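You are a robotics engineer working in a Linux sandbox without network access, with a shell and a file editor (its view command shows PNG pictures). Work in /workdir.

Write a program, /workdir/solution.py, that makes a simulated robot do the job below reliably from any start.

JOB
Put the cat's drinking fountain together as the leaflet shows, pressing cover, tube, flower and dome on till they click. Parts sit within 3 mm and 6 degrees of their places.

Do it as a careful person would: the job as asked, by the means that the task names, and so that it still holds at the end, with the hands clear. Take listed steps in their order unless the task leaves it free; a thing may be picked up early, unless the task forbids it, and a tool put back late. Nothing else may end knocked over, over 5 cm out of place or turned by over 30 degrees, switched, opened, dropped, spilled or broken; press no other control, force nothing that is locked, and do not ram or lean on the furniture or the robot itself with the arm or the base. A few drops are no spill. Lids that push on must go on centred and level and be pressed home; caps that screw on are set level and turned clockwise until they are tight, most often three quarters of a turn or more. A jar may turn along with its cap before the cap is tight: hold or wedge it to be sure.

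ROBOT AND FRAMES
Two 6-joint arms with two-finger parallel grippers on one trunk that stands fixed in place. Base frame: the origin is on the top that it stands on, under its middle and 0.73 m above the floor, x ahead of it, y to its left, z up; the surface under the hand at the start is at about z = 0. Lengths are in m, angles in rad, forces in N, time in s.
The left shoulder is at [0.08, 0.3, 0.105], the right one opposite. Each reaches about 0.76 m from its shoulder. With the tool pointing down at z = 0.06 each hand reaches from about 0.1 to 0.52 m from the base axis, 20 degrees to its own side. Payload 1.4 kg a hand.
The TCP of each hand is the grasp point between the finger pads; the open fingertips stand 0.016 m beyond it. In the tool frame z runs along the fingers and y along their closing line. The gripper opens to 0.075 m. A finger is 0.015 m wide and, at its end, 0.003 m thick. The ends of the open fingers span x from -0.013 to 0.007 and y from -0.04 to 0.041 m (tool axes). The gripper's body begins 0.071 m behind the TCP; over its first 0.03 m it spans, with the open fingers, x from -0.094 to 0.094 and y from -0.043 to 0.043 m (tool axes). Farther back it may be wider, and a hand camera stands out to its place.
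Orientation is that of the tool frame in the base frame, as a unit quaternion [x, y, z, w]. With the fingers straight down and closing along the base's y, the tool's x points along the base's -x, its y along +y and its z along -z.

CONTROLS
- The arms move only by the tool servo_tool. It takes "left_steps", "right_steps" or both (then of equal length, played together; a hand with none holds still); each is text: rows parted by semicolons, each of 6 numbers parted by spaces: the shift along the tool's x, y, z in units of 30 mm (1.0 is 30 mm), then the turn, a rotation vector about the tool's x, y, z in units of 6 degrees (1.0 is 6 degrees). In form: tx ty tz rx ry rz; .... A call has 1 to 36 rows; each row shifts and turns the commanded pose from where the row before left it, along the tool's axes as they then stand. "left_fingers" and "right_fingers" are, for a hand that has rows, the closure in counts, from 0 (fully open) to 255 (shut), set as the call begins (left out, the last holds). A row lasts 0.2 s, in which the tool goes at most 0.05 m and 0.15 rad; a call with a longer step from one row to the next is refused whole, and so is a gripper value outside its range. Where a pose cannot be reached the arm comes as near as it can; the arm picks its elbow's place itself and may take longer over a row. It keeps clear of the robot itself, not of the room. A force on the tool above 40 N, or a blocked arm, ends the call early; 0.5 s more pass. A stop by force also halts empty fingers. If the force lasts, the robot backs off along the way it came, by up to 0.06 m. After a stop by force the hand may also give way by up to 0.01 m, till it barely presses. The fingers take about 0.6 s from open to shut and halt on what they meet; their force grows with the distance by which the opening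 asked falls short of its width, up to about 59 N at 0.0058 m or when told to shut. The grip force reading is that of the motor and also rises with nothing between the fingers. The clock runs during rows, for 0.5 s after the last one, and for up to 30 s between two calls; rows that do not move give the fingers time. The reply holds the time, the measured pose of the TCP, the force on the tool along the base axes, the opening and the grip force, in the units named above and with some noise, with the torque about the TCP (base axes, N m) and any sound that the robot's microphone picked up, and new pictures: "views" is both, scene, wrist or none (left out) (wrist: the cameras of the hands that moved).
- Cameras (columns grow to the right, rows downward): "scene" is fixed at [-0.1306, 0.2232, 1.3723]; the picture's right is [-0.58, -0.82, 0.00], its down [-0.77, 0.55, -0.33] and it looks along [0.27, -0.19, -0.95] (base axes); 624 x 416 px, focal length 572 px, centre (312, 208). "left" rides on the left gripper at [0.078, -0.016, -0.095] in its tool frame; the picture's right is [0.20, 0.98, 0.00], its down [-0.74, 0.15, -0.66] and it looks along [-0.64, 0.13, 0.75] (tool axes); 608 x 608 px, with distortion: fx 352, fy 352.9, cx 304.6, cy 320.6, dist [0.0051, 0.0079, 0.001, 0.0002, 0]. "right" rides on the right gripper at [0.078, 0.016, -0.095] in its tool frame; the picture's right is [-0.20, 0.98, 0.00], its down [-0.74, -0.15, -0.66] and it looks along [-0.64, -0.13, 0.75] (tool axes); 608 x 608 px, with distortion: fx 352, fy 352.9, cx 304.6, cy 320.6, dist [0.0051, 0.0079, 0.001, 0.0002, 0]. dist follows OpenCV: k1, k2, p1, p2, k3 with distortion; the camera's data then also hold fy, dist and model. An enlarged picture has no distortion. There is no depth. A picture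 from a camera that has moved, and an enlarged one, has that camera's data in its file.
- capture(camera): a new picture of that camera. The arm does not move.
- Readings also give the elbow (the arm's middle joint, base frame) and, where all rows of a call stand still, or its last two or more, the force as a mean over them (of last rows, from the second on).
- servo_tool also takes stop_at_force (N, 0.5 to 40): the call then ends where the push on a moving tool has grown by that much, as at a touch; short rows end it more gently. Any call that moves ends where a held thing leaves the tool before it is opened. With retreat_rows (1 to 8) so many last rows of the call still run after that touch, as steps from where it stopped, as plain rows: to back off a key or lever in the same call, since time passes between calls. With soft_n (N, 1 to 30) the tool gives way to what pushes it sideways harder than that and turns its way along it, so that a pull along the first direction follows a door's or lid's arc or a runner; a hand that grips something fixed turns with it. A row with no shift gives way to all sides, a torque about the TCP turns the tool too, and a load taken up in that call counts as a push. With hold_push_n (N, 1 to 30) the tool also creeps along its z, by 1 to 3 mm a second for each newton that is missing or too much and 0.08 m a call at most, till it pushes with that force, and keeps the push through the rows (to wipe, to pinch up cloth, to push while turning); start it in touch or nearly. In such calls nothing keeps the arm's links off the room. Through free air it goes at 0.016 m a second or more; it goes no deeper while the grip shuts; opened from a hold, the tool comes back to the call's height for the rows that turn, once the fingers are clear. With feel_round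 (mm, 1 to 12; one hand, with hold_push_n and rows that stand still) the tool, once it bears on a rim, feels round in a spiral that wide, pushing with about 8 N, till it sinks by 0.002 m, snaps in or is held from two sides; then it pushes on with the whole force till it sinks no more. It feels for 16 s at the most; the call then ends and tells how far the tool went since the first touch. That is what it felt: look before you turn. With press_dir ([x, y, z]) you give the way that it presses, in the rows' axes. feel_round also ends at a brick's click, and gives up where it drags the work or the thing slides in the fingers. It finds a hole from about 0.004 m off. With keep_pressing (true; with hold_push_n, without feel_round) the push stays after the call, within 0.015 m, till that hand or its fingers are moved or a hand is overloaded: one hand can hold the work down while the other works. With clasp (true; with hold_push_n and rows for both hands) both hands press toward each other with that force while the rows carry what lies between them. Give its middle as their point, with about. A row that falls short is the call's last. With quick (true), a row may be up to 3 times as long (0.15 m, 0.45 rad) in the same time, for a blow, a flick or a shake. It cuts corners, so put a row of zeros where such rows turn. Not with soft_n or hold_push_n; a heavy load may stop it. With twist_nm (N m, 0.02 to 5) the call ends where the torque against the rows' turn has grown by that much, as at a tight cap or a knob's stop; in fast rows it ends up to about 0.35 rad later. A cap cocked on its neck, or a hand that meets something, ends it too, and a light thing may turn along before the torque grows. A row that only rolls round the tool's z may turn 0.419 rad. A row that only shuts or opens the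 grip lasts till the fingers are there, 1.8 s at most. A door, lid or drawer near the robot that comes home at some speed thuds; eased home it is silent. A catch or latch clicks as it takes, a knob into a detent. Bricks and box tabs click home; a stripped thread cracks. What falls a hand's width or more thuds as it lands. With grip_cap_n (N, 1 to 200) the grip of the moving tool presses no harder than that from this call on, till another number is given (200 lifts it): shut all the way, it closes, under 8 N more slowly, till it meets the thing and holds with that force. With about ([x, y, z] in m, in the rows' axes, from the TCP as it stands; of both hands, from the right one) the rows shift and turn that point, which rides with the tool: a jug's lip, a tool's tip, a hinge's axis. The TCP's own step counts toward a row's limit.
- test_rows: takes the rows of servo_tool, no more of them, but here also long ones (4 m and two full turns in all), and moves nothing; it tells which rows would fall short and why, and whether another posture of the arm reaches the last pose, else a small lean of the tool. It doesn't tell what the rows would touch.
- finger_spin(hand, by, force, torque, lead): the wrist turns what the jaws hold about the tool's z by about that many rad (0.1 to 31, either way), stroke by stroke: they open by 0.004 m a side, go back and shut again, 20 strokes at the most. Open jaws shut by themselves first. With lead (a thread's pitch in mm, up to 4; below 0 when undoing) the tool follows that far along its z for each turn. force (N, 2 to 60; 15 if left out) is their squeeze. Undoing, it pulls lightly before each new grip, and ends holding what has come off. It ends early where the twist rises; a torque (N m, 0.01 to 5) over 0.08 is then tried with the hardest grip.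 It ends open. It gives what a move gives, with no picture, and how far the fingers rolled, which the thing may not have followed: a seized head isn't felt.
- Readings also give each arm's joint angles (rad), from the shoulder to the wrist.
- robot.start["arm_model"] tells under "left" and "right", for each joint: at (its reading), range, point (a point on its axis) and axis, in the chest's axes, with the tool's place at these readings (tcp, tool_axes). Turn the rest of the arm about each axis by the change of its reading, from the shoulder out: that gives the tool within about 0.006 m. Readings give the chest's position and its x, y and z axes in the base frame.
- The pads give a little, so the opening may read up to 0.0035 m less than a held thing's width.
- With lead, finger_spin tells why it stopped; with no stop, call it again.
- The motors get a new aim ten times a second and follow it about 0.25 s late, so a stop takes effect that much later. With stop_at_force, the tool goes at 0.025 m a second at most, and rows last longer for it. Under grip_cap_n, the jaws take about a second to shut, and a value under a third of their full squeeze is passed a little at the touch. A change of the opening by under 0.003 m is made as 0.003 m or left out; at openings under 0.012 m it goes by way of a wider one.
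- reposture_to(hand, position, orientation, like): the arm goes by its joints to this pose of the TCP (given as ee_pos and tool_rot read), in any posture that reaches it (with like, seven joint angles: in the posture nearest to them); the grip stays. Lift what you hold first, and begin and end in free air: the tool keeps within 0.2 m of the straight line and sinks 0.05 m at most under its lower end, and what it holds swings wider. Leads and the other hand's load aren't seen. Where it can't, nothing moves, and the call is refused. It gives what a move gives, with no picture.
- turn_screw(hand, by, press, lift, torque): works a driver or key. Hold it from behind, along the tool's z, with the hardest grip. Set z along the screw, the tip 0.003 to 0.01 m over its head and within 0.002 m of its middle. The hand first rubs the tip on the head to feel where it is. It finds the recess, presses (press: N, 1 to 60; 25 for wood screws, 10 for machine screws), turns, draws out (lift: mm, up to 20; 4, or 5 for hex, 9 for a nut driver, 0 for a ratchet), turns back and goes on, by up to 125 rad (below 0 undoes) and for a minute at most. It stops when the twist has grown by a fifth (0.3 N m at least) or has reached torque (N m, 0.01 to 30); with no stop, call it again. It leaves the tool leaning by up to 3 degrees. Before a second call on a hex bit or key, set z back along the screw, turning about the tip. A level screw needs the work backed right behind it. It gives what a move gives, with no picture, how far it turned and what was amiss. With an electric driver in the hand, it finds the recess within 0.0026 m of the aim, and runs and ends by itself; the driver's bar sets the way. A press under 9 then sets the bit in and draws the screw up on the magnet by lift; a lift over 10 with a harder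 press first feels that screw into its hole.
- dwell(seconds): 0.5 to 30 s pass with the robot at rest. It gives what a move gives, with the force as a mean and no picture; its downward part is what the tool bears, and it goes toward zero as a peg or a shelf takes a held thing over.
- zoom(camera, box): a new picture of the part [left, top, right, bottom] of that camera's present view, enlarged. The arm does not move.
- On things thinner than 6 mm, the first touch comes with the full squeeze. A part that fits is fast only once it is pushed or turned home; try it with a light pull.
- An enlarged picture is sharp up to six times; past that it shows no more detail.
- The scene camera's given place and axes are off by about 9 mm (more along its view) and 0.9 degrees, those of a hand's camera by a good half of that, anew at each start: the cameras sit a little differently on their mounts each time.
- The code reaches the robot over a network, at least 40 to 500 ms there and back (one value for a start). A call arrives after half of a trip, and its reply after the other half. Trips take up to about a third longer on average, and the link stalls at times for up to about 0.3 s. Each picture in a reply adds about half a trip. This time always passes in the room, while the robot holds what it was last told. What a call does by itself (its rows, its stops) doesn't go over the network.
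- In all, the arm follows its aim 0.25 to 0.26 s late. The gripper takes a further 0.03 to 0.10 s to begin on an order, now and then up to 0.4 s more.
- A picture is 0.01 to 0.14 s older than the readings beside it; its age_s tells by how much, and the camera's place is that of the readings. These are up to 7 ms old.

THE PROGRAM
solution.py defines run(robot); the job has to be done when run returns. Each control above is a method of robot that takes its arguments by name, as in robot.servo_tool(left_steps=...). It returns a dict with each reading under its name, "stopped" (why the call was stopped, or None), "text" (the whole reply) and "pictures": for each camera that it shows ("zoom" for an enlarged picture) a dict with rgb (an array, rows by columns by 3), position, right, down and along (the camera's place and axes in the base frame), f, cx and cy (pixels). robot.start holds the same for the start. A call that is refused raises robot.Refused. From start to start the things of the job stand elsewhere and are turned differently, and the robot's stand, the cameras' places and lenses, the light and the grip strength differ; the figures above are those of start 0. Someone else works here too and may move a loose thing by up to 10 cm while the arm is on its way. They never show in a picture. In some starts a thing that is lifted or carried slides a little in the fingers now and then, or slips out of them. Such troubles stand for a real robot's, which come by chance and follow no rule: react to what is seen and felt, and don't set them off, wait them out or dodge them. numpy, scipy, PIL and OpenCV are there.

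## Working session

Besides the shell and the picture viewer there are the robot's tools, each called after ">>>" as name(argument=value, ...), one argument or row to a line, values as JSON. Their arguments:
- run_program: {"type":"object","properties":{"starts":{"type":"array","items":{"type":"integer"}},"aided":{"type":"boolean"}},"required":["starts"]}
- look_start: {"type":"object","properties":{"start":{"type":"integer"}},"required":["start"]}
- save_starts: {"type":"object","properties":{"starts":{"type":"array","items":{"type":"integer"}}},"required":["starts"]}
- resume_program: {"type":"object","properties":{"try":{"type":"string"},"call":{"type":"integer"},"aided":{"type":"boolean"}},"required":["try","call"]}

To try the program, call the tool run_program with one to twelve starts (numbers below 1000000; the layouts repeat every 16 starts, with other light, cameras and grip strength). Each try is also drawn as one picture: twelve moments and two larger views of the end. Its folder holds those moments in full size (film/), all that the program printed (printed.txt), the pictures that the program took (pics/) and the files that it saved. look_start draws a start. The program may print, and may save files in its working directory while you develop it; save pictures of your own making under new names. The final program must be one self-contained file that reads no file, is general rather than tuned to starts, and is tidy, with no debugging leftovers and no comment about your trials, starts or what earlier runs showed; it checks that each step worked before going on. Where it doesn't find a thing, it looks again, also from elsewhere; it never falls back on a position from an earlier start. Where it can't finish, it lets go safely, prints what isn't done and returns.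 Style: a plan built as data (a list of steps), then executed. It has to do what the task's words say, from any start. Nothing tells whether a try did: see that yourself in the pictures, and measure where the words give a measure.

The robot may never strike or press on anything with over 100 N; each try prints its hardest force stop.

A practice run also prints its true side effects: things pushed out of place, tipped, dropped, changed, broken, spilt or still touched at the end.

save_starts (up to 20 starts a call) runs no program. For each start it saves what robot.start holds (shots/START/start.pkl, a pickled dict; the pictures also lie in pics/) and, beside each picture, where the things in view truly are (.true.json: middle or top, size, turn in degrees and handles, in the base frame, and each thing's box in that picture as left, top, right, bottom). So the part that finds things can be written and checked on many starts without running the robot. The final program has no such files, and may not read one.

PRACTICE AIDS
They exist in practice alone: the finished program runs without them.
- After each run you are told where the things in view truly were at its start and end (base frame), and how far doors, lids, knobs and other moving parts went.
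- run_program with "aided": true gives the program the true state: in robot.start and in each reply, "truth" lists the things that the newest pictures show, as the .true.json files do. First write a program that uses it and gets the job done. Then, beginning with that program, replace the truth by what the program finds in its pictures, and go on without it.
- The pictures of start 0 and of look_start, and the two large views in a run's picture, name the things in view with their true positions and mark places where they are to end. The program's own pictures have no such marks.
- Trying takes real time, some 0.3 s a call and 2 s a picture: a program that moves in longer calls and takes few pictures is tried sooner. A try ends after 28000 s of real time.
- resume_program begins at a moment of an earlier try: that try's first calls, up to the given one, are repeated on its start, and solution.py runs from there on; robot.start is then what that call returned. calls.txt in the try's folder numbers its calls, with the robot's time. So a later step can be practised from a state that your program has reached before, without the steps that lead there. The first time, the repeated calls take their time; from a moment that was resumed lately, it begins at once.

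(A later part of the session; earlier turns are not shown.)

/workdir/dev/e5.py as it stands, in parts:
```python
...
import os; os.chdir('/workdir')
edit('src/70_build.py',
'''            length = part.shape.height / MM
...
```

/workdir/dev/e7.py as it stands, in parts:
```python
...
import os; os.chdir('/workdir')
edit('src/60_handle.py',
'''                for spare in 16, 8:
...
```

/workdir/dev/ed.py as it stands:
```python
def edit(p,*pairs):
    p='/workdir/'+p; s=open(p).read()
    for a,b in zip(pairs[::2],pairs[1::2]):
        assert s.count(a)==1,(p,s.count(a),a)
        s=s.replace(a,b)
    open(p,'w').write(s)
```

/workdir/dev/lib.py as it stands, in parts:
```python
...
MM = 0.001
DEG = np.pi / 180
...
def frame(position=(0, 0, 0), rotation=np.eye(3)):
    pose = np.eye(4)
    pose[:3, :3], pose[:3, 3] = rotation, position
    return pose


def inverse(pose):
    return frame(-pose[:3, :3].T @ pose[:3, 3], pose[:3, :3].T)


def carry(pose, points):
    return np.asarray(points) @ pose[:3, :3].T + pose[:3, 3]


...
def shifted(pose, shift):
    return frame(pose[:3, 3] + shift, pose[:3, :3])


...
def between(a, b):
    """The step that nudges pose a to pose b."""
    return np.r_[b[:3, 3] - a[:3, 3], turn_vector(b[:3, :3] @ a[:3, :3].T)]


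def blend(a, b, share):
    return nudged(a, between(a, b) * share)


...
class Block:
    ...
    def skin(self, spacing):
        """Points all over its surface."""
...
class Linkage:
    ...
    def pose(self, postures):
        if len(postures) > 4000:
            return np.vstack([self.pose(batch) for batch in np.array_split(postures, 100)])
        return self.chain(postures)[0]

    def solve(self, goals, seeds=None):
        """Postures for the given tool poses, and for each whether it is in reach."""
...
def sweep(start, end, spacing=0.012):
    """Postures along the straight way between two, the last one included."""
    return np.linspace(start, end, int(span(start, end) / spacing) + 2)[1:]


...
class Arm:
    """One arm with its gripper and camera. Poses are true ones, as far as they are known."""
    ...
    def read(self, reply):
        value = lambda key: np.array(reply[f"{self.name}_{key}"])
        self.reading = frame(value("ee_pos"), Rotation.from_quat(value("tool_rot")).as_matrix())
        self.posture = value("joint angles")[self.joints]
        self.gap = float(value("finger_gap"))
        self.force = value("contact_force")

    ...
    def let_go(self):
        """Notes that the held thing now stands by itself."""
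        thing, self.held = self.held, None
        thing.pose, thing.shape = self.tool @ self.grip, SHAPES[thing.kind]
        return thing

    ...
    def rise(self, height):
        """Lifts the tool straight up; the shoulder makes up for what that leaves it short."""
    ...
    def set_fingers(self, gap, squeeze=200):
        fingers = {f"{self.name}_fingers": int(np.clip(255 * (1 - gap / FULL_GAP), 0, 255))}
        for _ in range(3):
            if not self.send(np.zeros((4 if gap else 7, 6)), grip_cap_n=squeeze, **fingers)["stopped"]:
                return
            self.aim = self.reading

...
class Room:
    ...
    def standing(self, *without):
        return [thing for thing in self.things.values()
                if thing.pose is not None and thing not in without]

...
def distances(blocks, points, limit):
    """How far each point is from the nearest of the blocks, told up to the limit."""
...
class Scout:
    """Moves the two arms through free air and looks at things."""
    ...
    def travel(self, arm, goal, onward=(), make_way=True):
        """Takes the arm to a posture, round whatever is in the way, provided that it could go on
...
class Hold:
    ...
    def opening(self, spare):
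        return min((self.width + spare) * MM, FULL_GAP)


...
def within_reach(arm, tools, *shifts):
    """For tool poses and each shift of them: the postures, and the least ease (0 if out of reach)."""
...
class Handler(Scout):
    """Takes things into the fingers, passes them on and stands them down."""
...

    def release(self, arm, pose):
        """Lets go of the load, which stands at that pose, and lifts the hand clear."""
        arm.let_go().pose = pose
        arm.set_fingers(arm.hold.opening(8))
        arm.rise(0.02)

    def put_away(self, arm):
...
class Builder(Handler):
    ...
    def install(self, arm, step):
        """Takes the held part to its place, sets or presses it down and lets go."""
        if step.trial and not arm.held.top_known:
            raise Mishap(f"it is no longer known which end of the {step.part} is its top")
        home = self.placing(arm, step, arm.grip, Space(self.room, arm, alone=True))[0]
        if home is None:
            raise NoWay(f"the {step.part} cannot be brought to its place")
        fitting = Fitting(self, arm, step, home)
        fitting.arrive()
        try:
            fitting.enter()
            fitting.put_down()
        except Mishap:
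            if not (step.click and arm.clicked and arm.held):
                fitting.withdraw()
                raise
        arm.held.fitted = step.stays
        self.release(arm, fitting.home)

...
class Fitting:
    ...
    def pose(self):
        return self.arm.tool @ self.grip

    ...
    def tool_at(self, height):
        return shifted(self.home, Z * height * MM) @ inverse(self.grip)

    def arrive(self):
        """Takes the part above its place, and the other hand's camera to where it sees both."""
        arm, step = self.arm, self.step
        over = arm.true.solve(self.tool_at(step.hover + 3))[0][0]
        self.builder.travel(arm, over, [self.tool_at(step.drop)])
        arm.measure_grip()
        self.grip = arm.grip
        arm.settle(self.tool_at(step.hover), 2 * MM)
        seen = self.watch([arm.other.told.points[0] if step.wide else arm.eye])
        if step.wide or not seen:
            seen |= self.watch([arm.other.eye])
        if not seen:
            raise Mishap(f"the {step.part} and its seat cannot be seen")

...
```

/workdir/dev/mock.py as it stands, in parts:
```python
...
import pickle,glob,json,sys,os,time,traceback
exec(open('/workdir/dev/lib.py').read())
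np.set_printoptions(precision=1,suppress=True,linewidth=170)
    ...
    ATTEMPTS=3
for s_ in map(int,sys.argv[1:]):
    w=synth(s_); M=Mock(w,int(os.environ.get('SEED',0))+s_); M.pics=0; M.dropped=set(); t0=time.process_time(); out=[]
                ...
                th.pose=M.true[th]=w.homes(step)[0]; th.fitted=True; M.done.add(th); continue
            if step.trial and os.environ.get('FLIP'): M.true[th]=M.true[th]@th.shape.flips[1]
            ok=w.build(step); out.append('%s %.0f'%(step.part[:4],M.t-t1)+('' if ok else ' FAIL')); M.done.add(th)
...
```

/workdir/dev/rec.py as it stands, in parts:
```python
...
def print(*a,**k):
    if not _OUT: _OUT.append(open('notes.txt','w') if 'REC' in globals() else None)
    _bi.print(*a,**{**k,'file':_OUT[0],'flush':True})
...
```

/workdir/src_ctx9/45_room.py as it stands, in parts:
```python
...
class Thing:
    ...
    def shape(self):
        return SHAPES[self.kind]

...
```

View /workdir/pics/a.png

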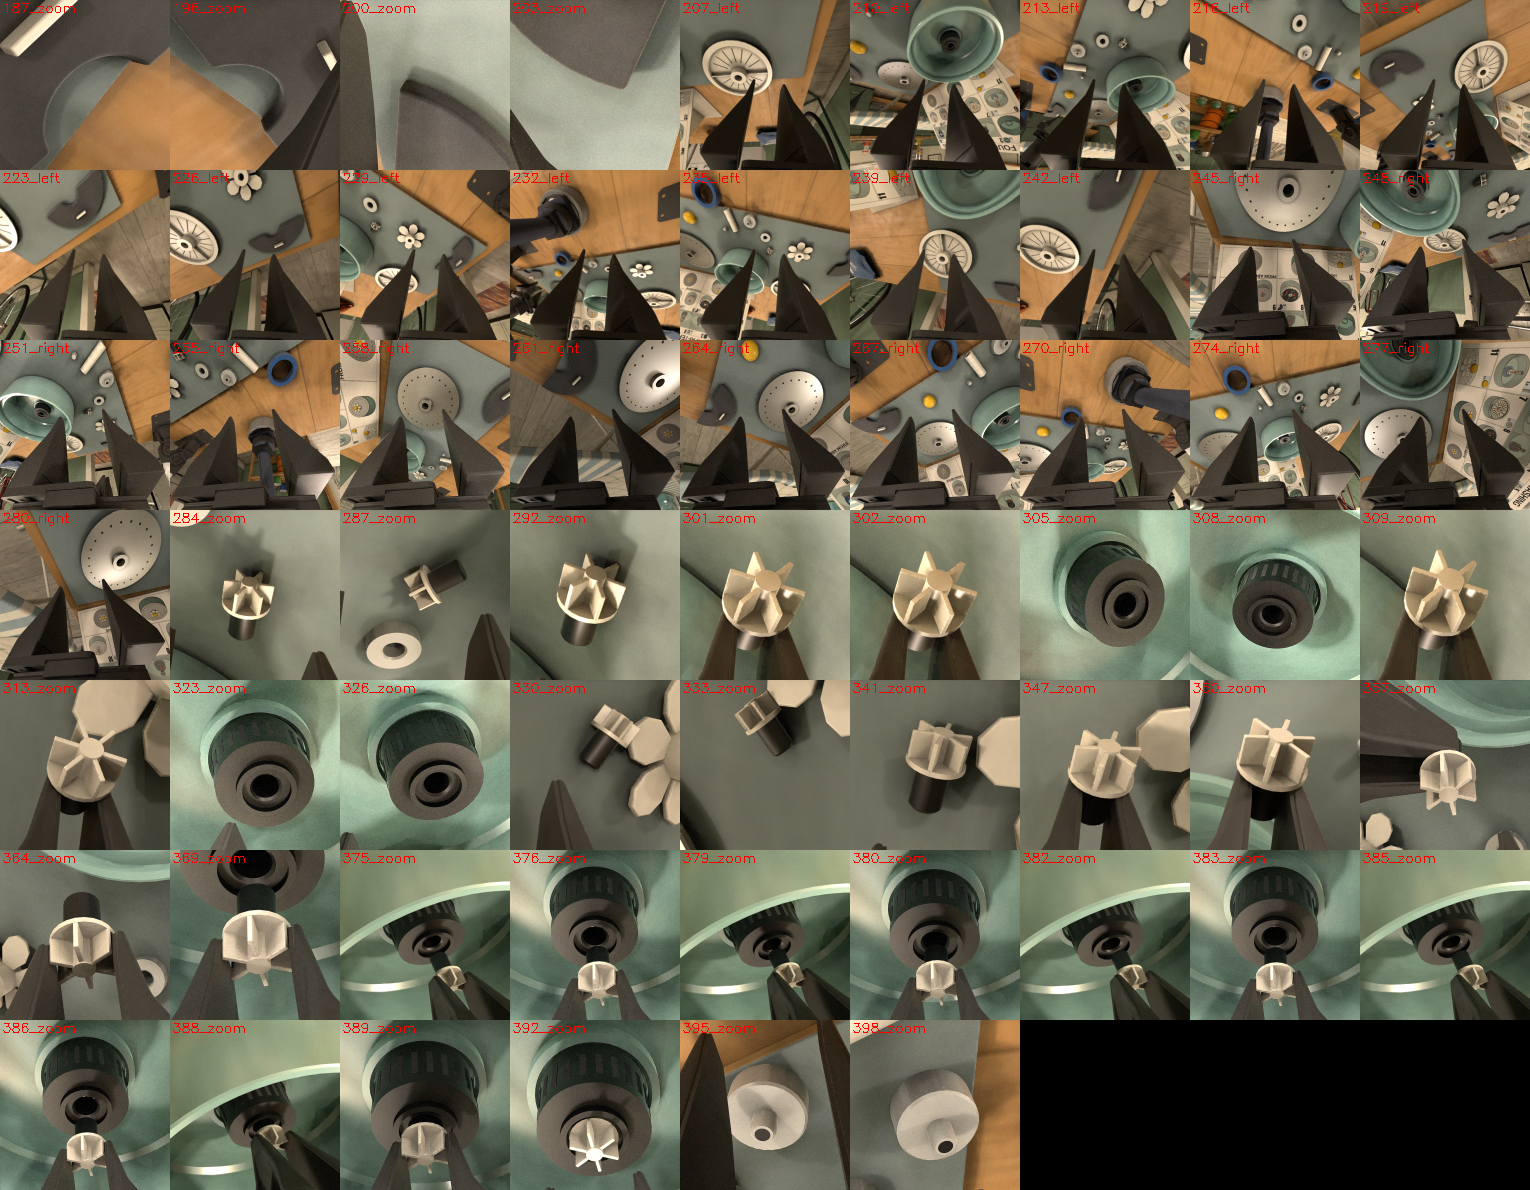

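View /workdir/pics/b.png

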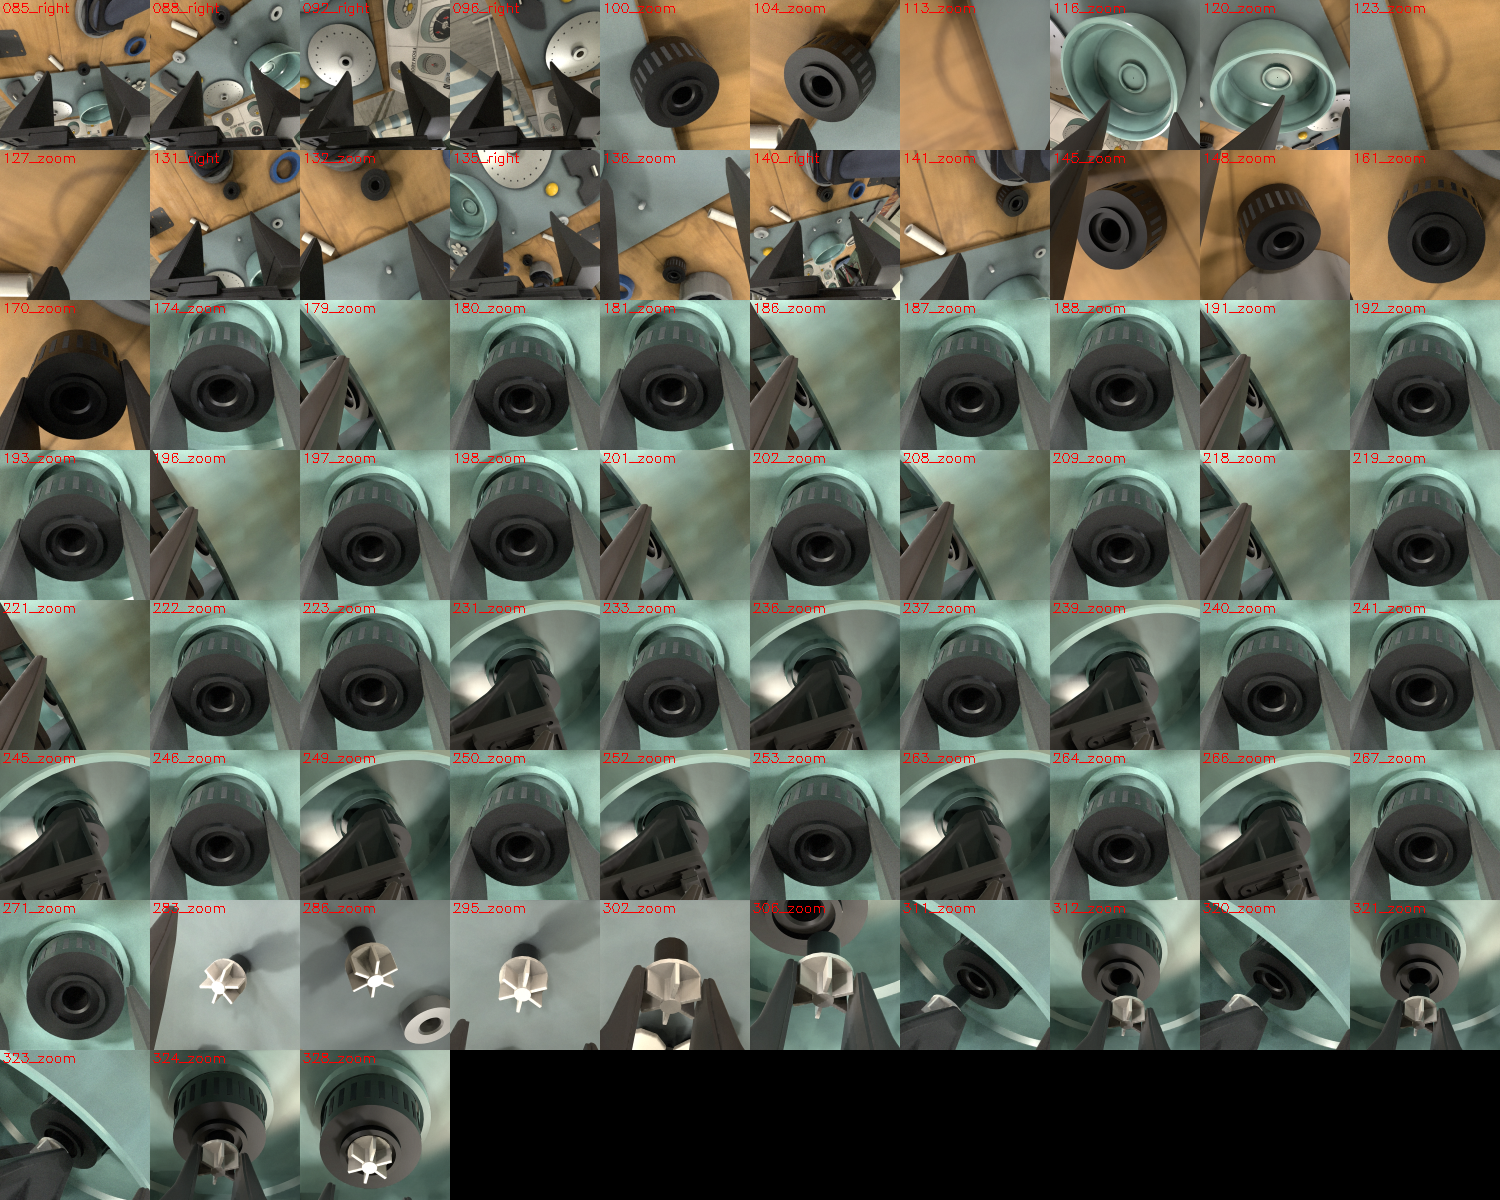

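```bash
cd /workdir; python - <<'E'
import sys; sys.path.insert(0,'dev')
from ed import edit
edit('src/60_handle.py','''    def release(self, arm, pose):
        """Lets go of the load, which stands at that pose, and lifts the hand clear."""''','''    def release(self, arm, pose, lift=0):
        """Lets go of the load, which stands at that pose, and lifts the hand clear."""''','''        arm.set_fingers(arm.hold.opening(8))
        arm.rise(0.02)
''','''        arm.set_fingers(arm.hold.opening(8))
        arm.rise(max(lift, 0.02))
''')
edit('src/70_build.py','self.release(arm, fitting.home)','self.release(arm, fitting.home, (step.hover - step.drop) * MM)')
edit('dev/mock.py',"            if step.trial and os.environ.get('FLIP')","            if step.part=='dish' and os.environ.get('DISH'): th.pose=M.true[th]=frame([.592,.173,.003],th.pose[:3,:3])\n            if step.trial and os.environ.get('FLIP')")
E
cat src/*.py > dev/lib.py; cd dev; (DISH=1 FIRST=5 LAST=9 H1=1 timeout 280 python mock.py 12 11 > /tmp/a.txt 2>&1; FIRST=3 H1=1 LAST=4 timeout 100 python mock.py 15 >> /tmp/a.txt 2>&1 ) & H1=1 timeout 300 python mock.py 10 4 > /tmp/b.txt 2>&1; wait; cat /tmp/a.txt /tmp/b.txt
```

```text
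12 dish 58 firs 71 seco 68 plat 69 | t280 n169 pics46 cpu24 (np.float64(-0.0016), 'plate', 135) [('d', -84, 27, 330), ('d', -169, 19, 293), ('p', 77, 31, 315), ('p', 152, 26, 305)]
dish: the dish cannot be reached
dish: the dish cannot be reached
dish: the dish cannot be reached
dish: the dish cannot be reached
dish: the dish cannot be reached
dish: the dish cannot be reached
dish: the dish cannot be reached
11 dish 89 FAIL | t97 n84 pics26 cpu17 (np.float64(0.005), 'dish', 2) 
15 foam 209 | t221 n148 pics50 cpu10 (np.float64(-0.0016), 'foam ring', 118) 
missing flower
10 pump 54 impe 64 cove 73 foam 211 tube 283 dish 70 firs 58 seco 63 plat 68 flow 76 dome 79 | t1109 n687 pics200 cpu80 (np.float64(-0.0016), 'cover', 92) [('d', 175, 23, 297), ('d', -113, 20, 311), ('p', 77, 32, 314), ('p', 151, 26, 304)]
4 pump 55 impe 65 cove 80 foam 221 tube 283 dish 67 firs 105 seco 68 plat 63 flow 72 dome 79 | t1167 n717 pics205 cpu95 (np.float64(-0.0016), 'pump', 16) [('d', -84, 27, 330), ('d', -155, 21, 297), ('p', 77, 31, 315), ('p', 152, 26, 305)]
```

```bash
cd /workdir; python - <<'E'
s=open('dev/mock.py').read()
hook='''
if os.environ.get('GAPS'):
    _travel=Scout.travel; _follow=Arm.follow
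    def follow(self,postures):
        if sys._getframe(1).f_code.co_name=='travel' and M.step:
            built=[t for t in self.room.standing() if t.fitted or t is self.room.basin]; worst=(1,)
            P=np.vstack([self.posture,postures]); P=np.vstack([sweep(a,b,.006) for a,b in zip(P,P[1:])])
            T=self.true.pose(P)
            for k,tool in enumerate(T):
                if np.linalg.norm(tool[:2,3]-self.room.basin.pose[:2,3])>.17: continue
                low=shifted(tool,-.008*Z)
                for t in built:
                    pts=carry(inverse(low)@t.pose,t.shape.skin[::3])
                    worst=min(worst,(distances(self.blocks,pts,.02).min(),'hand',t.kind,k,len(T)))
                    if self.held: worst=min(worst,(cKDTree(carry(self.grip,self.held.shape.skin[::3])).query(pts)[0].min(),self.held.kind,t.kind,k,len(T)))
            if worst[0]<.007: print('  ',M.step.part,self.name,'%.1f'%(worst[0]/MM),*worst[1:],flush=True)
        return _follow(self,postures)
    Arm.follow=follow
if os.environ.get('OLD'):
    _rel=Handler.release; Handler.release=lambda s,a,p,l=0:_rel(s,a,p)
'''
if 'GAPS' not in s: open('dev/mock.py','w').write(s.replace("for s_ in map(int,sys.argv[1:]):",hook+"for s_ in map(int,sys.argv[1:]):"))
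E
cd dev; (OLD=1 GAPS=1 FIRST=5 H1=1 timeout 280 python mock.py 10 2 > /tmp/a.txt 2>&1) & GAPS=1 FIRST=5 H1=1 timeout 280 python mock.py 10 2 > /tmp/b.txt 2>&1; wait; cut -c1-120 /tmp/a.txt; echo NEW; cut -c1-120 /tmp/b.txt
```

```text
missing flower
   dish left 1.3 dish tube 90 93
   first filter left 2.9 hand dish 1 103
   first filter left 3.5 filter dish 121 123
   second filter left 3.3 hand filter 0 76
   second filter right 3.3 filter basin 102 108
   plate right 3.2 hand filter 0 49
   plate right 6.9 hand tube 80 83
   flower right 3.8 hand plate 0 73
   flower right 1.0 flower tube 124 126
   dome right -0.9 hand flower 1 133
   dome right 1.1 dome flower 176 179
   dome right 3.1 hand dome 0 79
10 dish 63 firs 57 seco 66 plat 69 flow 68 dome 74 | t406 n251 pics70 cpu42 (np.float64(-0.0017), 'dish', 16) [('d', 175
   dish left 1.6 dish tube 76 78
   first filter left 4.1 hand dish 0 104
   first filter left 3.5 filter dish 86 88
   second filter left 2.5 hand filter 0 76
   second filter right 3.9 filter dish 130 132
   plate right 2.9 hand filter 0 53
   flower right 3.2 hand plate 0 81
   flower left 1.0 flower tube 111 113
   dome left -0.5 hand flower 2 88
   dome right 0.2 dome flower 110 118
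   dome right 3.5 hand dome 0 79
2 dish 62 firs 97 seco 66 plat 69 flow 81 dome 73 | t457 n278 pics75 cpu46 (np.float64(-0.0017), 'flower', 202) [('d', -
NEW
missing flower
   dish left 1.3 dish tube 90 93
   first filter left 3.5 filter dish 121 123
   second filter left 3.7 hand filter 0 78
   second filter right 3.3 filter basin 102 108
   plate right 6.9 hand tube 80 83
   flower right 5.8 hand tube 3 67
   flower right 1.0 flower tube 124 126
   dome right -0.9 hand flower 1 133
   dome right 1.1 dome flower 176 179
   dome right 3.1 hand dome 0 79
10 dish 64 firs 57 seco 66 plat 69 flow 68 dome 74 | t407 n251 pics70 cpu43 (np.float64(-0.0017), 'dish', 16) [('d', 175
   dish left 1.6 dish tube 76 78
   first filter left 5.3 hand tube 4 113
   first filter left 3.5 filter dish 86 88
   second filter left 5.3 hand filter 0 76
   second filter right 3.9 filter dish 130 132
   plate right 5.8 hand filter 0 53
   flower right 4.8 hand tube 1 76
   flower left 1.0 flower tube 111 113
   dome left -0.5 hand flower 2 88
   dome right 0.2 dome flower 110 118
   dome right 3.5 hand dome 0 79
2 dish 63 firs 97 seco 66 plat 69 flow 81 dome 73 | t459 n278 pics75 cpu45 (np.float64(-0.0017), 'flower', 202) [('d', -
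```

```bash
cd /workdir; python - <<'E'
import sys; sys.path.insert(0,'dev')
from ed import edit
edit('src/70_build.py','(step.hover - step.drop) * MM)\n\n    def check','(32 if step.click else step.hover - step.drop) * MM)\n\n    def check',
'''        over = arm.true.solve(self.tool_at(step.hover + 3))[0][0]
        self.builder.travel(arm, over, [self.tool_at(step.drop)])
''','''        (high, low), eases = within_reach(arm, np.array([self.tool_at(step.hover + more) for more in (15, 3)]))
        self.builder.travel(arm, high if eases[0] > 0.2 else low, [self.tool_at(step.drop)])
''')
E
python - <<'E'
import sys; sys.path.insert(0,'/workdir/dev')
import os; os.chdir('/workdir')
from ed import edit
edit('src/70_build.py','''        (high, low), eases = within_reach(arm, np.array([self.tool_at(step.hover + more) for more in (15, 3)]))
''','''        tools = np.array([self.tool_at(step.hover + more) for more in (15, 3)])
        (high, low), eases = within_reach(arm, tools)
''')
E
cat src/*.py > dev/lib.py; cd dev; (GAPS=1 H1=1 timeout 400 python mock.py 10 15 > /tmp/a.txt 2>&1) & GAPS=1 H1=1 timeout 400 python mock.py 2 13 > /tmp/b.txt 2>&1; wait; cut -c1-150 /tmp/a.txt /tmp/b.txt
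```

```text
missing flower
   impeller left 2.8 hand pump 1 118
   foam ring left 4.5 hand cover 2 78
   dish right -0.4 hand tube 0 76
   first filter left 5.3 hand tube 5 108
   second filter left 5.2 hand filter 0 76
   plate right 6.1 hand filter 0 53
   dome left 4.4 hand flower 0 91
   dome right 3.8 hand dome 2 81
10 pump 54 impe 63 cove 73 foam 209 tube 275 dish 63 firs 60 seco 66 plat 61 flow 77 dome 79 | t1088 n684 pics200 cpu104 (np.float64(-0.002), 'tube', 
   impeller left 3.5 hand pump 0 78
   foam ring right 4.1 hand cover 2 103
   dish right -0.6 hand tube 1 101
   first filter left 5.6 hand tube 2 96
   plate right 3.1 hand filter 0 36
   flower right 4.6 hand tube 2 91
   dome left 4.0 hand flower 0 71
   dome right 1.1 dome flower 133 136
   dome right 5.0 hand dome 1 91
15 pump 64 impe 58 cove 70 foam 215 tube 301 dish 67 firs 57 seco 65 plat 68 flow 73 dome 71 | t1118 n695 pics202 cpu112 (np.float64(-0.0018), 'plate'
   impeller right 1.7 hand pump 0 53
   cover right 6.8 hand impeller 0 58
   dish left -0.9 hand tube 3 61
   second filter left 4.2 hand filter 0 114
   second filter right 6.6 filter tube 146 165
   plate right 5.1 hand filter 0 75
   flower right 4.6 hand tube 1 76
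   dome left 4.5 hand flower 1 91
   dome right 6.0 hand flower 110 116
   dome right 4.1 hand dome 2 83
2 pump 65 impe 61 cove 74 foam 210 tube 315 dish 62 firs 61 seco 68 plat 69 flow 71 dome 73 | t1136 n709 pics203 cpu121 (np.float64(-0.0023), 'tube', 
   impeller left 3.9 hand pump 0 103
   dish left -0.5 hand tube 1 61
   first filter left 5.0 hand tube 2 121
   second filter left 5.3 hand filter 0 76
   plate right 6.1 hand filter 0 49
   dome right 3.7 hand flower 3 101
   dome right 6.7 hand flower 123 126
   dome right 3.7 hand dome 3 81
13 pump 67 impe 58 cove 75 foam 200 tube 290 dish 63 firs 69 seco 68 plat 62 flow 69 dome 62 | t1091 n687 pics200 cpu112 (np.float64(-0.0016), 'foam r
```

```bash
cd /workdir/dev; python - <<'E'
s=open('mock.py').read()
hook='''
if os.environ.get('RISE'):
    _rise=Arm.rise
    def rise(self,h):
        T=self.tool; ok=self.true.solve(shifted(T,Z*h),self.posture)[1][0]; _rise(self,h)
        if sys._getframe(1).f_code.co_name=='release':
            t=self.room[M.step.part]; d=lambda T:distances(self.blocks,carry(inverse(T)@t.pose,t.shape.skin),.02).min()/MM
            print('   rise',M.step.part,self.name,ok,'%.0f'%(h/MM),between(T,self.tool)/[MM,MM,MM,DEG,DEG,DEG],'gap %.0f'%(self.gap/MM),[round(d(blend(T,self.tool,u)),1) for u in (0,.25,.5,.75,1)],flush=True)
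    Arm.rise=rise
'''
if 'RISE' not in s: open('mock.py','w').write(s.replace("for s_ in map(int,sys.argv[1:]):",hook+"for s_ in map(int,sys.argv[1:]):"))
E
(RISE=1 FIRST=4 H1=1 timeout 400 python mock.py 15 > /tmp/a.txt 2>&1) & RISE=1 FIRST=4 H1=1 timeout 400 python mock.py 2 > /tmp/b.txt 2>&1; wait; sed 's/np.float64//g' /tmp/a.txt /tmp/b.txt | cut -c1-150
```

```text
   rise tube left True 20 [ 0.3 -0.6 25.2 -0.6 -0.3  0. ] gap 24 [(3.9), (3.9), (3.8), (3.8), (3.8)]
   rise flower left True 20 [ 0.1 -0.2 25.  -0.5 -0.3  0. ] gap 32 [(1.4), (3.7), (3.7), (3.6), (5.3)]
   rise flower left True 20 [ 1.  -0.5 24.2 -0.3 -0.6 -0. ] gap 32 [(1.2), (3.6), (3.7), (3.7), (4.7)]
   rise tube right True 32 [-0.  -0.1 29.3 -0.4  0.4  0. ] gap 24 [(3.4), (3.4), (3.4), (3.4), (3.5)]
   rise dish left True 62 [ 0.3 -0.2 59.9  0.3  0.4  0. ] gap 46 [(3.9), (3.9), (8.9), (20.0), (20.0)]
   rise first filter left True 27 [ 0.1 -0.1 30.8 -0.2 -0.3  0. ] gap 12 [(-0.1), (3.0), (3.6), (5.4), (8.7)]
   rise second filter right True 27 [ 0.1  0.1 24.9 -0.3  0.4 -0. ] gap 12 [(-0.4), (2.6), (4.0), (4.0), (5.9)]
   rise plate right True 43 [ 0.1  0.1 40.3 -0.4  0.4 -0. ] gap 42 [(1.6), (4.0), (4.4), (9.5), (20.0)]
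   rise flower left True 32 [ 0.3 -0.3 29.8  0.3  0.4 -0. ] gap 32 [(1.2), (3.7), (3.7), (4.5), (7.9)]
   rise dome right False 32 [-2.7 -2.9 31.9  3.1 -2.9 -0. ] gap 40 [(3.5), (3.5), (4.3), (6.5), (9.4)]
15 tube 300 dish 69 firs 57 seco 64 plat 71 flow 72 dome 70 | t712 n434 pics117 cpu59 ((-0.0022), 'tube', 152) [('d', -93, 24, 312), ('d', -166, 20, 2
   rise tube left True 20 [ 0.2 -0.5 25.5 -0.6 -0.2 -0. ] gap 24 [(3.9), (3.9), (3.9), (3.9), (3.8)]
   rise flower left True 20 [ 0.1 -0.2 24.  -0.4 -0.2  0. ] gap 32 [(1.2), (3.7), (3.7), (3.7), (5.1)]
   rise flower right True 20 [ 0.9  0.7 24.2  0.4 -0.5 -0. ] gap 32 [(0.5), (3.4), (3.7), (3.7), (4.5)]
   rise tube left True 32 [ 0.  -0.  29.4  0.4  0.4 -0. ] gap 24 [(3.7), (3.7), (3.7), (3.7), (3.7)]
   rise dish left True 62 [ 0.1 -0.1 59.5  0.4  0.4  0. ] gap 46 [(0.9), (3.9), (8.9), (20.0), (20.0)]
   rise first filter left True 27 [ 0.1 -0.1 24.9  0.4  0.2  0. ] gap 12 [(-0.4), (2.6), (4.0), (4.1), (7.4)]
   rise second filter right True 27 [-0.  -0.  24.5 -0.4  0.3  0. ] gap 12 [(-0.2), (2.8), (3.5), (3.5), (6.1)]
   rise plate right True 43 [ 0.2  0.2 40.7 -0.3  0.4  0. ] gap 42 [(1.4), (4.0), (4.3), (9.5), (20.0)]
   rise flower left True 32 [ 0.2 -0.2 29.5  0.4  0.4  0. ] gap 32 [(1.8), (3.8), (3.8), (4.6), (8.5)]
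   rise dome right True 32 [ 0.3  0.2 29.7 -0.3  0.4  0. ] gap 40 [(3.5), (3.5), (4.0), (5.7), (8.2)]
2 tube 305 dish 61 firs 61 seco 70 plat 67 flow 76 dome 73 | t721 n445 pics119 cpu70 ((-0.002), 'tube', 162) [('d', -84, 27, 330), ('d', -169, 25, 281
```

```bash
cd /workdir; python - <<'E'
import sys; sys.path.insert(0,'dev')
from ed import edit
edit('src/60_handle.py','''lifts the hand clear."""
        arm.let_go().pose = pose
        arm.set_fingers(arm.hold.opening(8))
        arm.rise(max(lift, 0.02))
''','''lifts the fingertips well above it."""
        thing = arm.let_go()
        thing.pose = pose
        arm.set_fingers(arm.hold.opening(8))
        depth = carry(pose, thing.shape.corners)[:, 2].max() - carry(arm.tool, 16 * MM * Z)[2]
        arm.rise(max(lift, depth + 16 * MM, 0.02))
''')
edit('src/70_build.py','(32 if step.click else step.hover - step.drop) * MM)','(step.hover - step.drop) * MM)')
E
grep -n "^PAD\|corners" src/00_head.py src/10_shape.py src/30_arm.py | head; cat src/*.py > dev/lib.py; cd dev; (RISE=1 GAPS=1 H1=1 timeout 400 python mock.py 15 > /tmp/a.txt 2>&1) & RISE=1 GAPS=1 H1=1 timeout 400 python mock.py 2 > /tmp/b.txt 2>&1; wait; sed 's/np.float64//g' /tmp/a.txt /tmp/b.txt | cut -c1-130
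```

```text
src/10_shape.py:41:    profile: closed outline (radius, z) of the turned body; faint: the indices of its corners
src/10_shape.py:61:        corners = [around(r, z, 100)[:, :3] for r, z in self.profile] + self.lines
src/10_shape.py:62:        self.corners = np.vstack(corners) * MM
src/10_shape.py:63:        self.radius = np.linalg.norm(self.corners[:, :2], axis=1).max()
src/10_shape.py:64:        self.height = self.corners[:, 2].max()
src/10_shape.py:116:            a = (self.corners.min(0) - points) / rays
src/10_shape.py:117:            b = (self.corners.max(0) - points) / rays
src/10_shape.py:143:    """A convex body, given by its corners in mm."""
src/10_shape.py:145:    def __init__(self, corners):
src/10_shape.py:146:        self.hull = ConvexHull(np.array(corners) * MM)
   rise pump left True 34 [ 0.4 -0.3 39.6 -0.4 -0.5  0. ] gap 50 [(4.0), (4.0), (4.0), (7.0), (14.4)]
   rise impeller left True 21 [ 0.3 -0.2 26.1 -0.3 -0.4  0. ] gap 26 [(3.5), (4.4), (4.4), (7.5), (10.8)]
   rise cover right True 36 [-0.1 -0.1 33.7 -0.4  0.4 -0. ] gap 41 [(3.7), (3.7), (3.7), (6.9), (11.6)]
   foam ring right 5.9 hand cover 2 103
   rise foam ring left True 33 [ 0.3 -0.2 38.5 -0.4 -0.5 -0. ] gap 66 [(3.8), (3.8), (7.3), (20.0), (20.0)]
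   rise tube left True 38 [ 0.2 -0.3 43.2 -0.6 -0.3 -0. ] gap 24 [(3.8), (3.7), (3.7), (4.7), (9.7)]
   rise flower left True 28 [ 0.1 -0.1 32.8 -0.5 -0.3 -0. ] gap 32 [(1.3), (3.5), (3.5), (5.4), (9.3)]
   rise flower left True 29 [ 0.9 -0.5 32.9 -0.3 -0.6 -0. ] gap 32 [(0.7), (3.8), (3.9), (4.9), (9.0)]
   rise tube right False 38 [-1.4 -1.5 38.4  3.7 -3.4  0. ] gap 24 [(3.6), (3.6), (3.6), (3.6), (7.1)]
   dish right 3.6 hand tube 0 91
   rise dish left True 62 [ 0.3 -0.2 59.9  0.3  0.4  0. ] gap 46 [(3.7), (3.7), (8.8), (20.0), (20.0)]
   first filter left 5.6 hand tube 2 96
   rise first filter left True 27 [ 0.1 -0.1 31.6 -0.2 -0.4  0. ] gap 12 [(-0.1), (3.0), (3.7), (5.4), (9.2)]
   rise second filter right True 28 [ 0.1  0.1 25.4 -0.3  0.4  0. ] gap 12 [(-0.6), (2.3), (3.7), (3.7), (6.2)]
   plate right 3.2 hand filter 0 36
   rise plate right True 43 [ 0.1  0.1 40.3 -0.4  0.4  0. ] gap 42 [(1.6), (3.9), (4.3), (9.2), (20.0)]
   flower right 4.6 hand tube 2 91
   rise flower left True 28 [ 0.3 -0.3 25.6  0.3  0.4  0. ] gap 32 [(1.2), (3.6), (3.6), (3.6), (5.7)]
   dome left 1.9 hand flower 2 71
   dome right 1.1 dome flower 133 136
   rise dome right False 31 [-2.7 -2.8 31.3  3.  -2.8  0. ] gap 40 [(3.6), (3.6), (4.2), (6.5), (9.2)]
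   dome right 4.6 hand dome 2 91
15 pump 64 impe 57 cove 71 foam 215 tube 303 dish 67 firs 57 seco 65 plat 68 flow 73 dome 71 | t1119 n695 pics202 cpu103 ((-0.0018
   rise pump right True 34 [ 0.3  0.3 39.5  0.4 -0.4  0. ] gap 50 [(3.9), (3.9), (3.9), (7.0), (13.4)]
   rise impeller right True 21 [ 0.2  0.2 24.   0.1 -0.2  0. ] gap 26 [(3.9), (4.6), (4.8), (6.7), (9.9)]
   rise cover left True 36 [-0.   0.1 33.7  0.4  0.4  0. ] gap 41 [(3.9), (3.9), (3.9), (7.0), (13.8)]
   foam ring left 6.1 hand cover 1 78
   rise foam ring right True 33 [ 0.2  0.2 37.3  0.3 -0.3  0. ] gap 66 [(3.6), (3.6), (6.6), (14.7), (20.0)]
   rise tube left True 38 [ 0.1 -0.2 43.6 -0.6 -0.2  0. ] gap 24 [(3.9), (3.9), (3.9), (4.9), (9.9)]
   rise flower left True 28 [ 0.1 -0.1 31.2 -0.3 -0.1  0. ] gap 32 [(1.2), (3.4), (3.4), (4.8), (8.3)]
   rise flower left True 28 [ 0.9 -0.4 32.6 -0.3 -0.6  0. ] gap 32 [(0.9), (3.7), (3.7), (5.0), (9.0)]
   rise tube left True 38 [ 0.  -0.  35.5  0.4  0.4 -0. ] gap 24 [(3.6), (3.6), (3.6), (3.6), (5.9)]
   dish left 2.0 hand tube 2 66
   rise dish left True 62 [ 0.1 -0.1 59.5  0.4  0.4 -0. ] gap 46 [(0.8), (3.6), (8.4), (20.0), (20.0)]
   rise first filter left True 28 [ 0.1 -0.1 25.5  0.4  0.2  0. ] gap 12 [(-0.4), (2.8), (4.0), (4.0), (7.9)]
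   second filter left 4.6 hand filter 0 114
   second filter right 6.6 filter tube 146 165
   rise second filter right True 27 [-0.  -0.  24.8 -0.4  0.3 -0. ] gap 12 [(-0.1), (2.9), (3.7), (3.6), (6.1)]
   plate right 5.3 hand filter 0 75
   rise plate right True 43 [ 0.2  0.2 40.7 -0.3  0.4 -0. ] gap 42 [(1.6), (3.9), (4.4), (9.4), (20.0)]
   flower right 4.6 hand tube 1 76
   rise flower left True 28 [ 0.2 -0.2 25.1  0.4  0.4  0. ] gap 32 [(1.1), (3.9), (3.9), (3.9), (5.7)]
   dome left 1.9 hand flower 0 86
   dome right 6.0 hand flower 110 116
   rise dome right True 31 [ 0.3  0.2 29.2 -0.3  0.4  0. ] gap 40 [(3.5), (3.5), (3.8), (5.6), (8.1)]
   dome right 3.4 hand dome 2 81
2 pump 65 impe 61 cove 74 foam 210 tube 315 dish 62 firs 61 seco 74 plat 69 flow 71 dome 73 | t1142 n709 pics203 cpu132 ((-0.0023)
```

```bash
cd /workdir; python - <<'E'
import sys; sys.path.insert(0,'dev')
from ed import edit
edit('src/60_handle.py','''        depth = carry(pose, thing.shape.corners)[:, 2].max() - carry(arm.tool, 16 * MM * Z)[2]
        arm.rise(max(lift, depth + 16 * MM, 0.02))
''','''        top, tips = carry(pose, thing.shape.corners)[:, 2].max(), carry(arm.tool, 0.016 * Z)[2]
        arm.rise(max(lift, max(top - tips, 0) + 0.02))
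''')
E
cat src/*.py > dev/lib.py; python dev/final.py && cp final.py solution.py && cp final.py final_C.py; diff final_B.py final_C.py; cd dev; (FIRST=4 LAST=6 FLIP=1 H1=1 timeout 200 python mock.py 7 > /tmp/a.txt 2>&1) & FIRST=7 H1=1 timeout 200 python mock.py 12 > /tmp/b.txt 2>&1; wait; cut -c1-130 /tmp/a.txt /tmp/b.txt; cd ..
```

```text
unused def run
2610 lines
1369c1369
<         its ends and its far side."""
---
>         its ends and from the leaflet behind it."""
1375c1375
<         back = np.mgrid[0.24:1, -0.43:0.43:0.01, 0:0.3:0.01].reshape(3, -1).T
---
>         back = np.mgrid[0.24:1, -0.43:0.14:0.01, 0:0.3:0.01].reshape(3, -1).T
2127,2129c2127,2130
<     def release(self, arm, pose):
<         """Lets go of the load, which stands at that pose, and lifts the hand clear."""
<         arm.let_go().pose = pose
---
>     def release(self, arm, pose, lift=0):
>         """Lets go of the load, which stands at that pose, and lifts the fingertips well above it."""
>         thing = arm.let_go()
>         thing.pose = pose
2131c2132,2133
<         arm.rise(0.02)
---
>         top, tips = carry(pose, thing.shape.corners)[:, 2].max(), carry(arm.tool, 0.016 * Z)[2]
>         arm.rise(max(lift, max(top - tips, 0) + 0.02))
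2327c2329
<         self.release(arm, fitting.home)
---
>         self.release(arm, fitting.home, (step.hover - step.drop) * MM)
2455,2456c2457,2459
<         over = arm.true.solve(self.tool_at(step.hover + 3))[0][0]
<         self.builder.travel(arm, over, [self.tool_at(step.drop)])
---
>         tools = np.array([self.tool_at(step.hover + more) for more in (15, 3)])
>         (high, low), eases = within_reach(arm, tools)
>         self.builder.travel(arm, high if eases[0] > 0.2 else low, [self.tool_at(step.drop)])
missing cover
7 tube 290 dish 67 | t370 n224 pics56 cpu38 (np.float64(-0.0008), 'flower', 124) [('d', 175, 23, 297), ('d', -113, 20, 311)]
12 seco 60 plat 70 flow 73 dome 69 | t281 n177 pics48 cpu19 (np.float64(-0.0015), 'flower', 100) [('p', 77, 31, 315), ('p', 170, 1
```

>>> run_program(
  starts=[199,202,204,207],
)

```text
start 199: the program ran to its end; ended at 1982 s after 1050 calls; force stops 0; side effects: none; picture: runs/048_start199/film.png
truly, at the start (base frame, m): cordless pump middle [0.222, 0.11, 0.024], turned -90.0 degrees; impeller middle [0.113, 0.12, 0.012], turned 50.0 degrees; foam ring middle [0.21, -0.201, 0.019], turned 113.0 degrees; filter dish middle [0.466, 0.216, 0.022], turned -25.0 degrees; carbon filter middle [0.216, 0.31, 0.019], turned 101.0 degrees; carbon filter middle [0.207, -0.328, 0.019], turned 61.0 degrees; drinking plate middle [0.4, -0.225, 0.021], turned -90.0 degrees; impeller cover middle [0.071, -0.083, 0.012], turned 69.0 degrees; flower spout middle [0.156, 0.202, 0.019], turned -161.0 degrees; flower dome middle [0.367, -0.363, 0.018], turned -180.0 degrees; fountain leaflet middle [0.63, -0.128, 0.133], turned -89.0 degrees; fountain basin middle [0.375, -0.015, 0.047], turned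 -90.0 degrees; drying board middle [0.33, -0.015, 0.012], turned -90.0 degrees; linen napkin middle [0.568, -0.602, 0.131], its own corners [[0.735, -0.441, 0.132], [0.431, -0.437, 0.134], [0.413, -0.744, 0.131], [0.718, -0.749, 0.131]], 100% lying open
truly, at the end (base frame, m): filter dish middle [0.375, -0.014, 0.072], turned -100.0 degrees; carbon filter middle [0.369, -0.05, 0.073], turned -100.0 degrees; drinking plate middle [0.374, -0.015, 0.09], turned 0.0 degrees; riser tube middle [0.375, -0.015, 0.086], turned 31.0 degrees; flower spout middle [0.375, -0.015, 0.12], turned 10.0 degrees; flower dome middle [0.375, -0.015, 0.134], turned -120.0 degrees; fountain basin middle [0.375, -0.015, 0.047], turned -90.0 degrees; drying board middle [0.33, -0.015, 0.012], turned -90.0 degrees; fountain leaflet middle [0.63, -0.128, 0.133], turned -89.0 degrees; linen napkin middle [0.568, -0.602, 0.131], its own corners [[0.735, -0.441, 0.132], [0.431, -0.437, 0.134], [0.413, -0.744, 0.131], [0.718, -0.749, 0.131]], 100% lying open
tube: the tube is no longer where it was
tube: the right arm's push ended early (None)
dome: the right arm cannot reach where it should go
The fountain is put together.

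start 202: the program ran to its end; ended at 721 s after 311 calls; force stops 0; side effects: wf impeller is still touched; picture: runs/048_start202/film.png
truly, at the start (base frame, m): cordless pump middle [0.355, 0.346, 0.024], turned -73.0 degrees; impeller middle [0.17, 0.122, 0.021], turned -68.0 degrees; foam ring middle [0.23, -0.159, 0.019], turned -114.0 degrees; filter dish middle [0.398, 0.19, 0.022], turned -90.0 degrees; carbon filter middle [0.243, 0.307, 0.019], turned 90.0 degrees; carbon filter middle [0.3, -0.374, 0.019], turned -90.0 degrees; drinking plate middle [0.4, -0.225, 0.021], turned -90.0 degrees; impeller cover middle [0.25, -0.054, 0.021], turned 149.0 degrees; riser tube middle [0.136, -0.109, 0.008], turned -31.0 degrees; flower spout middle [0.183, 0.208, 0.022], turned -23.0 degrees; fountain basin middle [0.375, -0.015, 0.047], turned -90.0 degrees; drying board middle [0.33, -0.015, 0.012], turned -90.0 degrees; fountain leaflet middle [0.664, -0.116, 0.133], turned -80.0 degrees; linen napkin middle [0.568, -0.602, 0.131], its own corners [[0.735, -0.441, 0.132], [0.431, -0.437, 0.134], [0.413, -0.744, 0.131], [0.718, -0.749, 0.131]], 100% lying open
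truly, at the end (base frame, m): cordless pump middle [0.375, -0.014, 0.032], turned -123.0 degrees; impeller middle [0.316, -0.316, 0.151], turned -79.0 degrees; foam ring middle [0.23, -0.159, 0.019], turned -114.0 degrees; filter dish middle [0.398, 0.19, 0.022], turned -90.0 degrees; carbon filter middle [0.243, 0.307, 0.019], turned 90.0 degrees; carbon filter middle [0.3, -0.374, 0.019], turned -90.0 degrees; drinking plate middle [0.4, -0.225, 0.021], turned -90.0 degrees; impeller cover middle [0.25, -0.054, 0.021], turned 149.0 degrees; riser tube middle [0.136, -0.109, 0.008], turned -31.0 degrees; flower spout middle [0.183, 0.208, 0.022], turned -23.0 degrees; fountain basin middle [0.375, -0.015, 0.047], turned -90.0 degrees; drying board middle [0.33, -0.015, 0.012], turned -90.0 degrees; linen napkin middle [0.568, -0.602, 0.131], its own corners [[0.735, -0.441, 0.132], [0.431, -0.437, 0.134], [0.413, -0.744, 0.131], [0.718, -0.749, 0.131]], 100% lying open; fountain leaflet middle [0.664, -0.116, 0.133], turned -80.0 degrees
impeller: the fingers did not close on the impeller
impeller: there is no place for the impeller
impeller: there is no place for the impeller
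impeller: there is no place for the impeller
impeller: there is no place for the impeller
impeller: there is no place for the impeller
impeller: there is no place for the impeller
Not done: impeller, cover, foam ring, tube, dish, first filter, second filter, plate, flower, dome

start 204: the program ran to its end; ended at 2530 s after 1142 calls; force stops 0; side effects: none; picture: runs/048_start204/film.png
truly, at the start (base frame, m): cordless pump middle [0.181, 0.048, 0.024], turned -53.0 degrees; impeller middle [0.108, 0.162, 0.012], turned -45.0 degrees; foam ring middle [0.196, -0.137, 0.019], turned 9.0 degrees; filter dish middle [0.5, 0.186, 0.021], turned -172.0 degrees; carbon filter middle [0.243, 0.307, 0.019], turned 90.0 degrees; carbon filter middle [0.243, -0.337, 0.019], turned -90.0 degrees; drinking plate middle [0.4, -0.225, 0.021], turned -90.0 degrees; impeller cover middle [0.187, -0.028, 0.021], turned -168.0 degrees; riser tube middle [0.21, -0.223, 0.017], turned -60.0 degrees; flower spout middle [0.305, 0.195, 0.022], turned -111.0 degrees; flower dome middle [0.093, -0.107, 0.009], turned -24.0 degrees; fountain leaflet middle [0.633, -0.16, 0.133], turned -90.0 degrees; fountain basin middle [0.375, -0.015, 0.047], turned -90.0 degrees; drying board middle [0.33, -0.015, 0.012], turned -90.0 degrees; linen napkin middle [0.568, -0.602, 0.131], its own corners [[0.735, -0.441, 0.132], [0.431, -0.437, 0.134], [0.413, -0.744, 0.131], [0.718, -0.749, 0.131]], 100% lying open
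truly, at the end (base frame, m): filter dish middle [0.374, -0.015, 0.072], turned 100.0 degrees; carbon filter middle [0.368, 0.022, 0.073], turned 100.0 degrees; drinking plate middle [0.375, -0.015, 0.09], turned -89.0 degrees; flower spout middle [0.375, -0.015, 0.12], turned 90.0 degrees; flower dome middle [0.375, -0.015, 0.134], turned 56.0 degrees; fountain basin middle [0.375, -0.015, 0.047], turned -90.0 degrees; drying board middle [0.33, -0.015, 0.012], turned -90.0 degrees; fountain leaflet middle [0.633, -0.16, 0.133], turned -90.0 degrees; linen napkin middle [0.568, -0.602, 0.131], its own corners [[0.735, -0.441, 0.132], [0.431, -0.437, 0.134], [0.413, -0.744, 0.131], [0.718, -0.749, 0.131]], 100% lying open
foam ring: the foam ring has slipped out of the fingers
foam ring: the fingers did not close on the foam ring
foam ring: the foam ring has slipped out of the fingers
foam ring: the foam ring is no longer where it was
The fountain is put together.

start 207: the program ran to its end; ended at 1930 s after 1017 calls; force stops 0; side effects: none; picture: runs/048_start207/film.png
truly, at the start (base frame, m): cordless pump middle [0.155, -0.029, 0.021], turned -163.0 degrees; impeller middle [0.23, 0.161, 0.021], turned 46.0 degrees; foam ring middle [0.097, 0.144, 0.01], turned 147.0 degrees; filter dish middle [0.471, 0.294, 0.022], turned 36.0 degrees; carbon filter middle [0.243, 0.357, 0.019], turned 90.0 degrees; carbon filter middle [0.243, -0.287, 0.019], turned -90.0 degrees; drinking plate middle [0.4, -0.175, 0.021], turned -90.0 degrees; impeller cover middle [0.167, -0.183, 0.021], turned -82.0 degrees; riser tube middle [0.127, -0.119, 0.008], turned 126.0 degrees; flower spout middle [0.287, 0.236, 0.022], turned -164.0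 degrees; flower dome middle [0.265, -0.201, 0.018], turned 148.0 degrees; fountain basin middle [0.375, 0.035, 0.047], turned -90.0 degrees; fountain leaflet middle [0.632, -0.134, 0.133], turned -93.0 degrees; drying board middle [0.33, 0.035, 0.012], turned -90.0 degrees; linen napkin middle [0.568, -0.552, 0.131], its own corners [[0.735, -0.391, 0.132], [0.431, -0.387, 0.134], [0.413, -0.694, 0.131], [0.718, -0.699, 0.131]], 100% lying open
truly, at the end (base frame, m): filter dish middle [0.375, 0.035, 0.072], turned 80.0 degrees; carbon filter middle [0.369, -0.002, 0.073], turned -100.0 degrees; drinking plate middle [0.375, 0.034, 0.09], turned -147.0 degrees; flower spout middle [0.375, 0.035, 0.12], turned 170.0 degrees; flower dome middle [0.375, 0.035, 0.134], turned 137.0 degrees; fountain basin middle [0.375, 0.035, 0.047], turned -90.0 degrees; drying board middle [0.33, 0.035, 0.012], turned -90.0 degrees; linen napkin middle [0.568, -0.552, 0.131], its own corners [[0.735, -0.391, 0.132], [0.431, -0.387, 0.134], [0.413, -0.694, 0.131], [0.718, -0.699, 0.131]], 100% lying open; fountain leaflet middle [0.632, -0.134, 0.133], turned -93.0 degrees
cover: the cover and its seat cannot be seen
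cover: the cover and its seat cannot be seen
cover: the cover and its seat cannot be seen
plate: there is no place for the plate
The fountain is put together.
```

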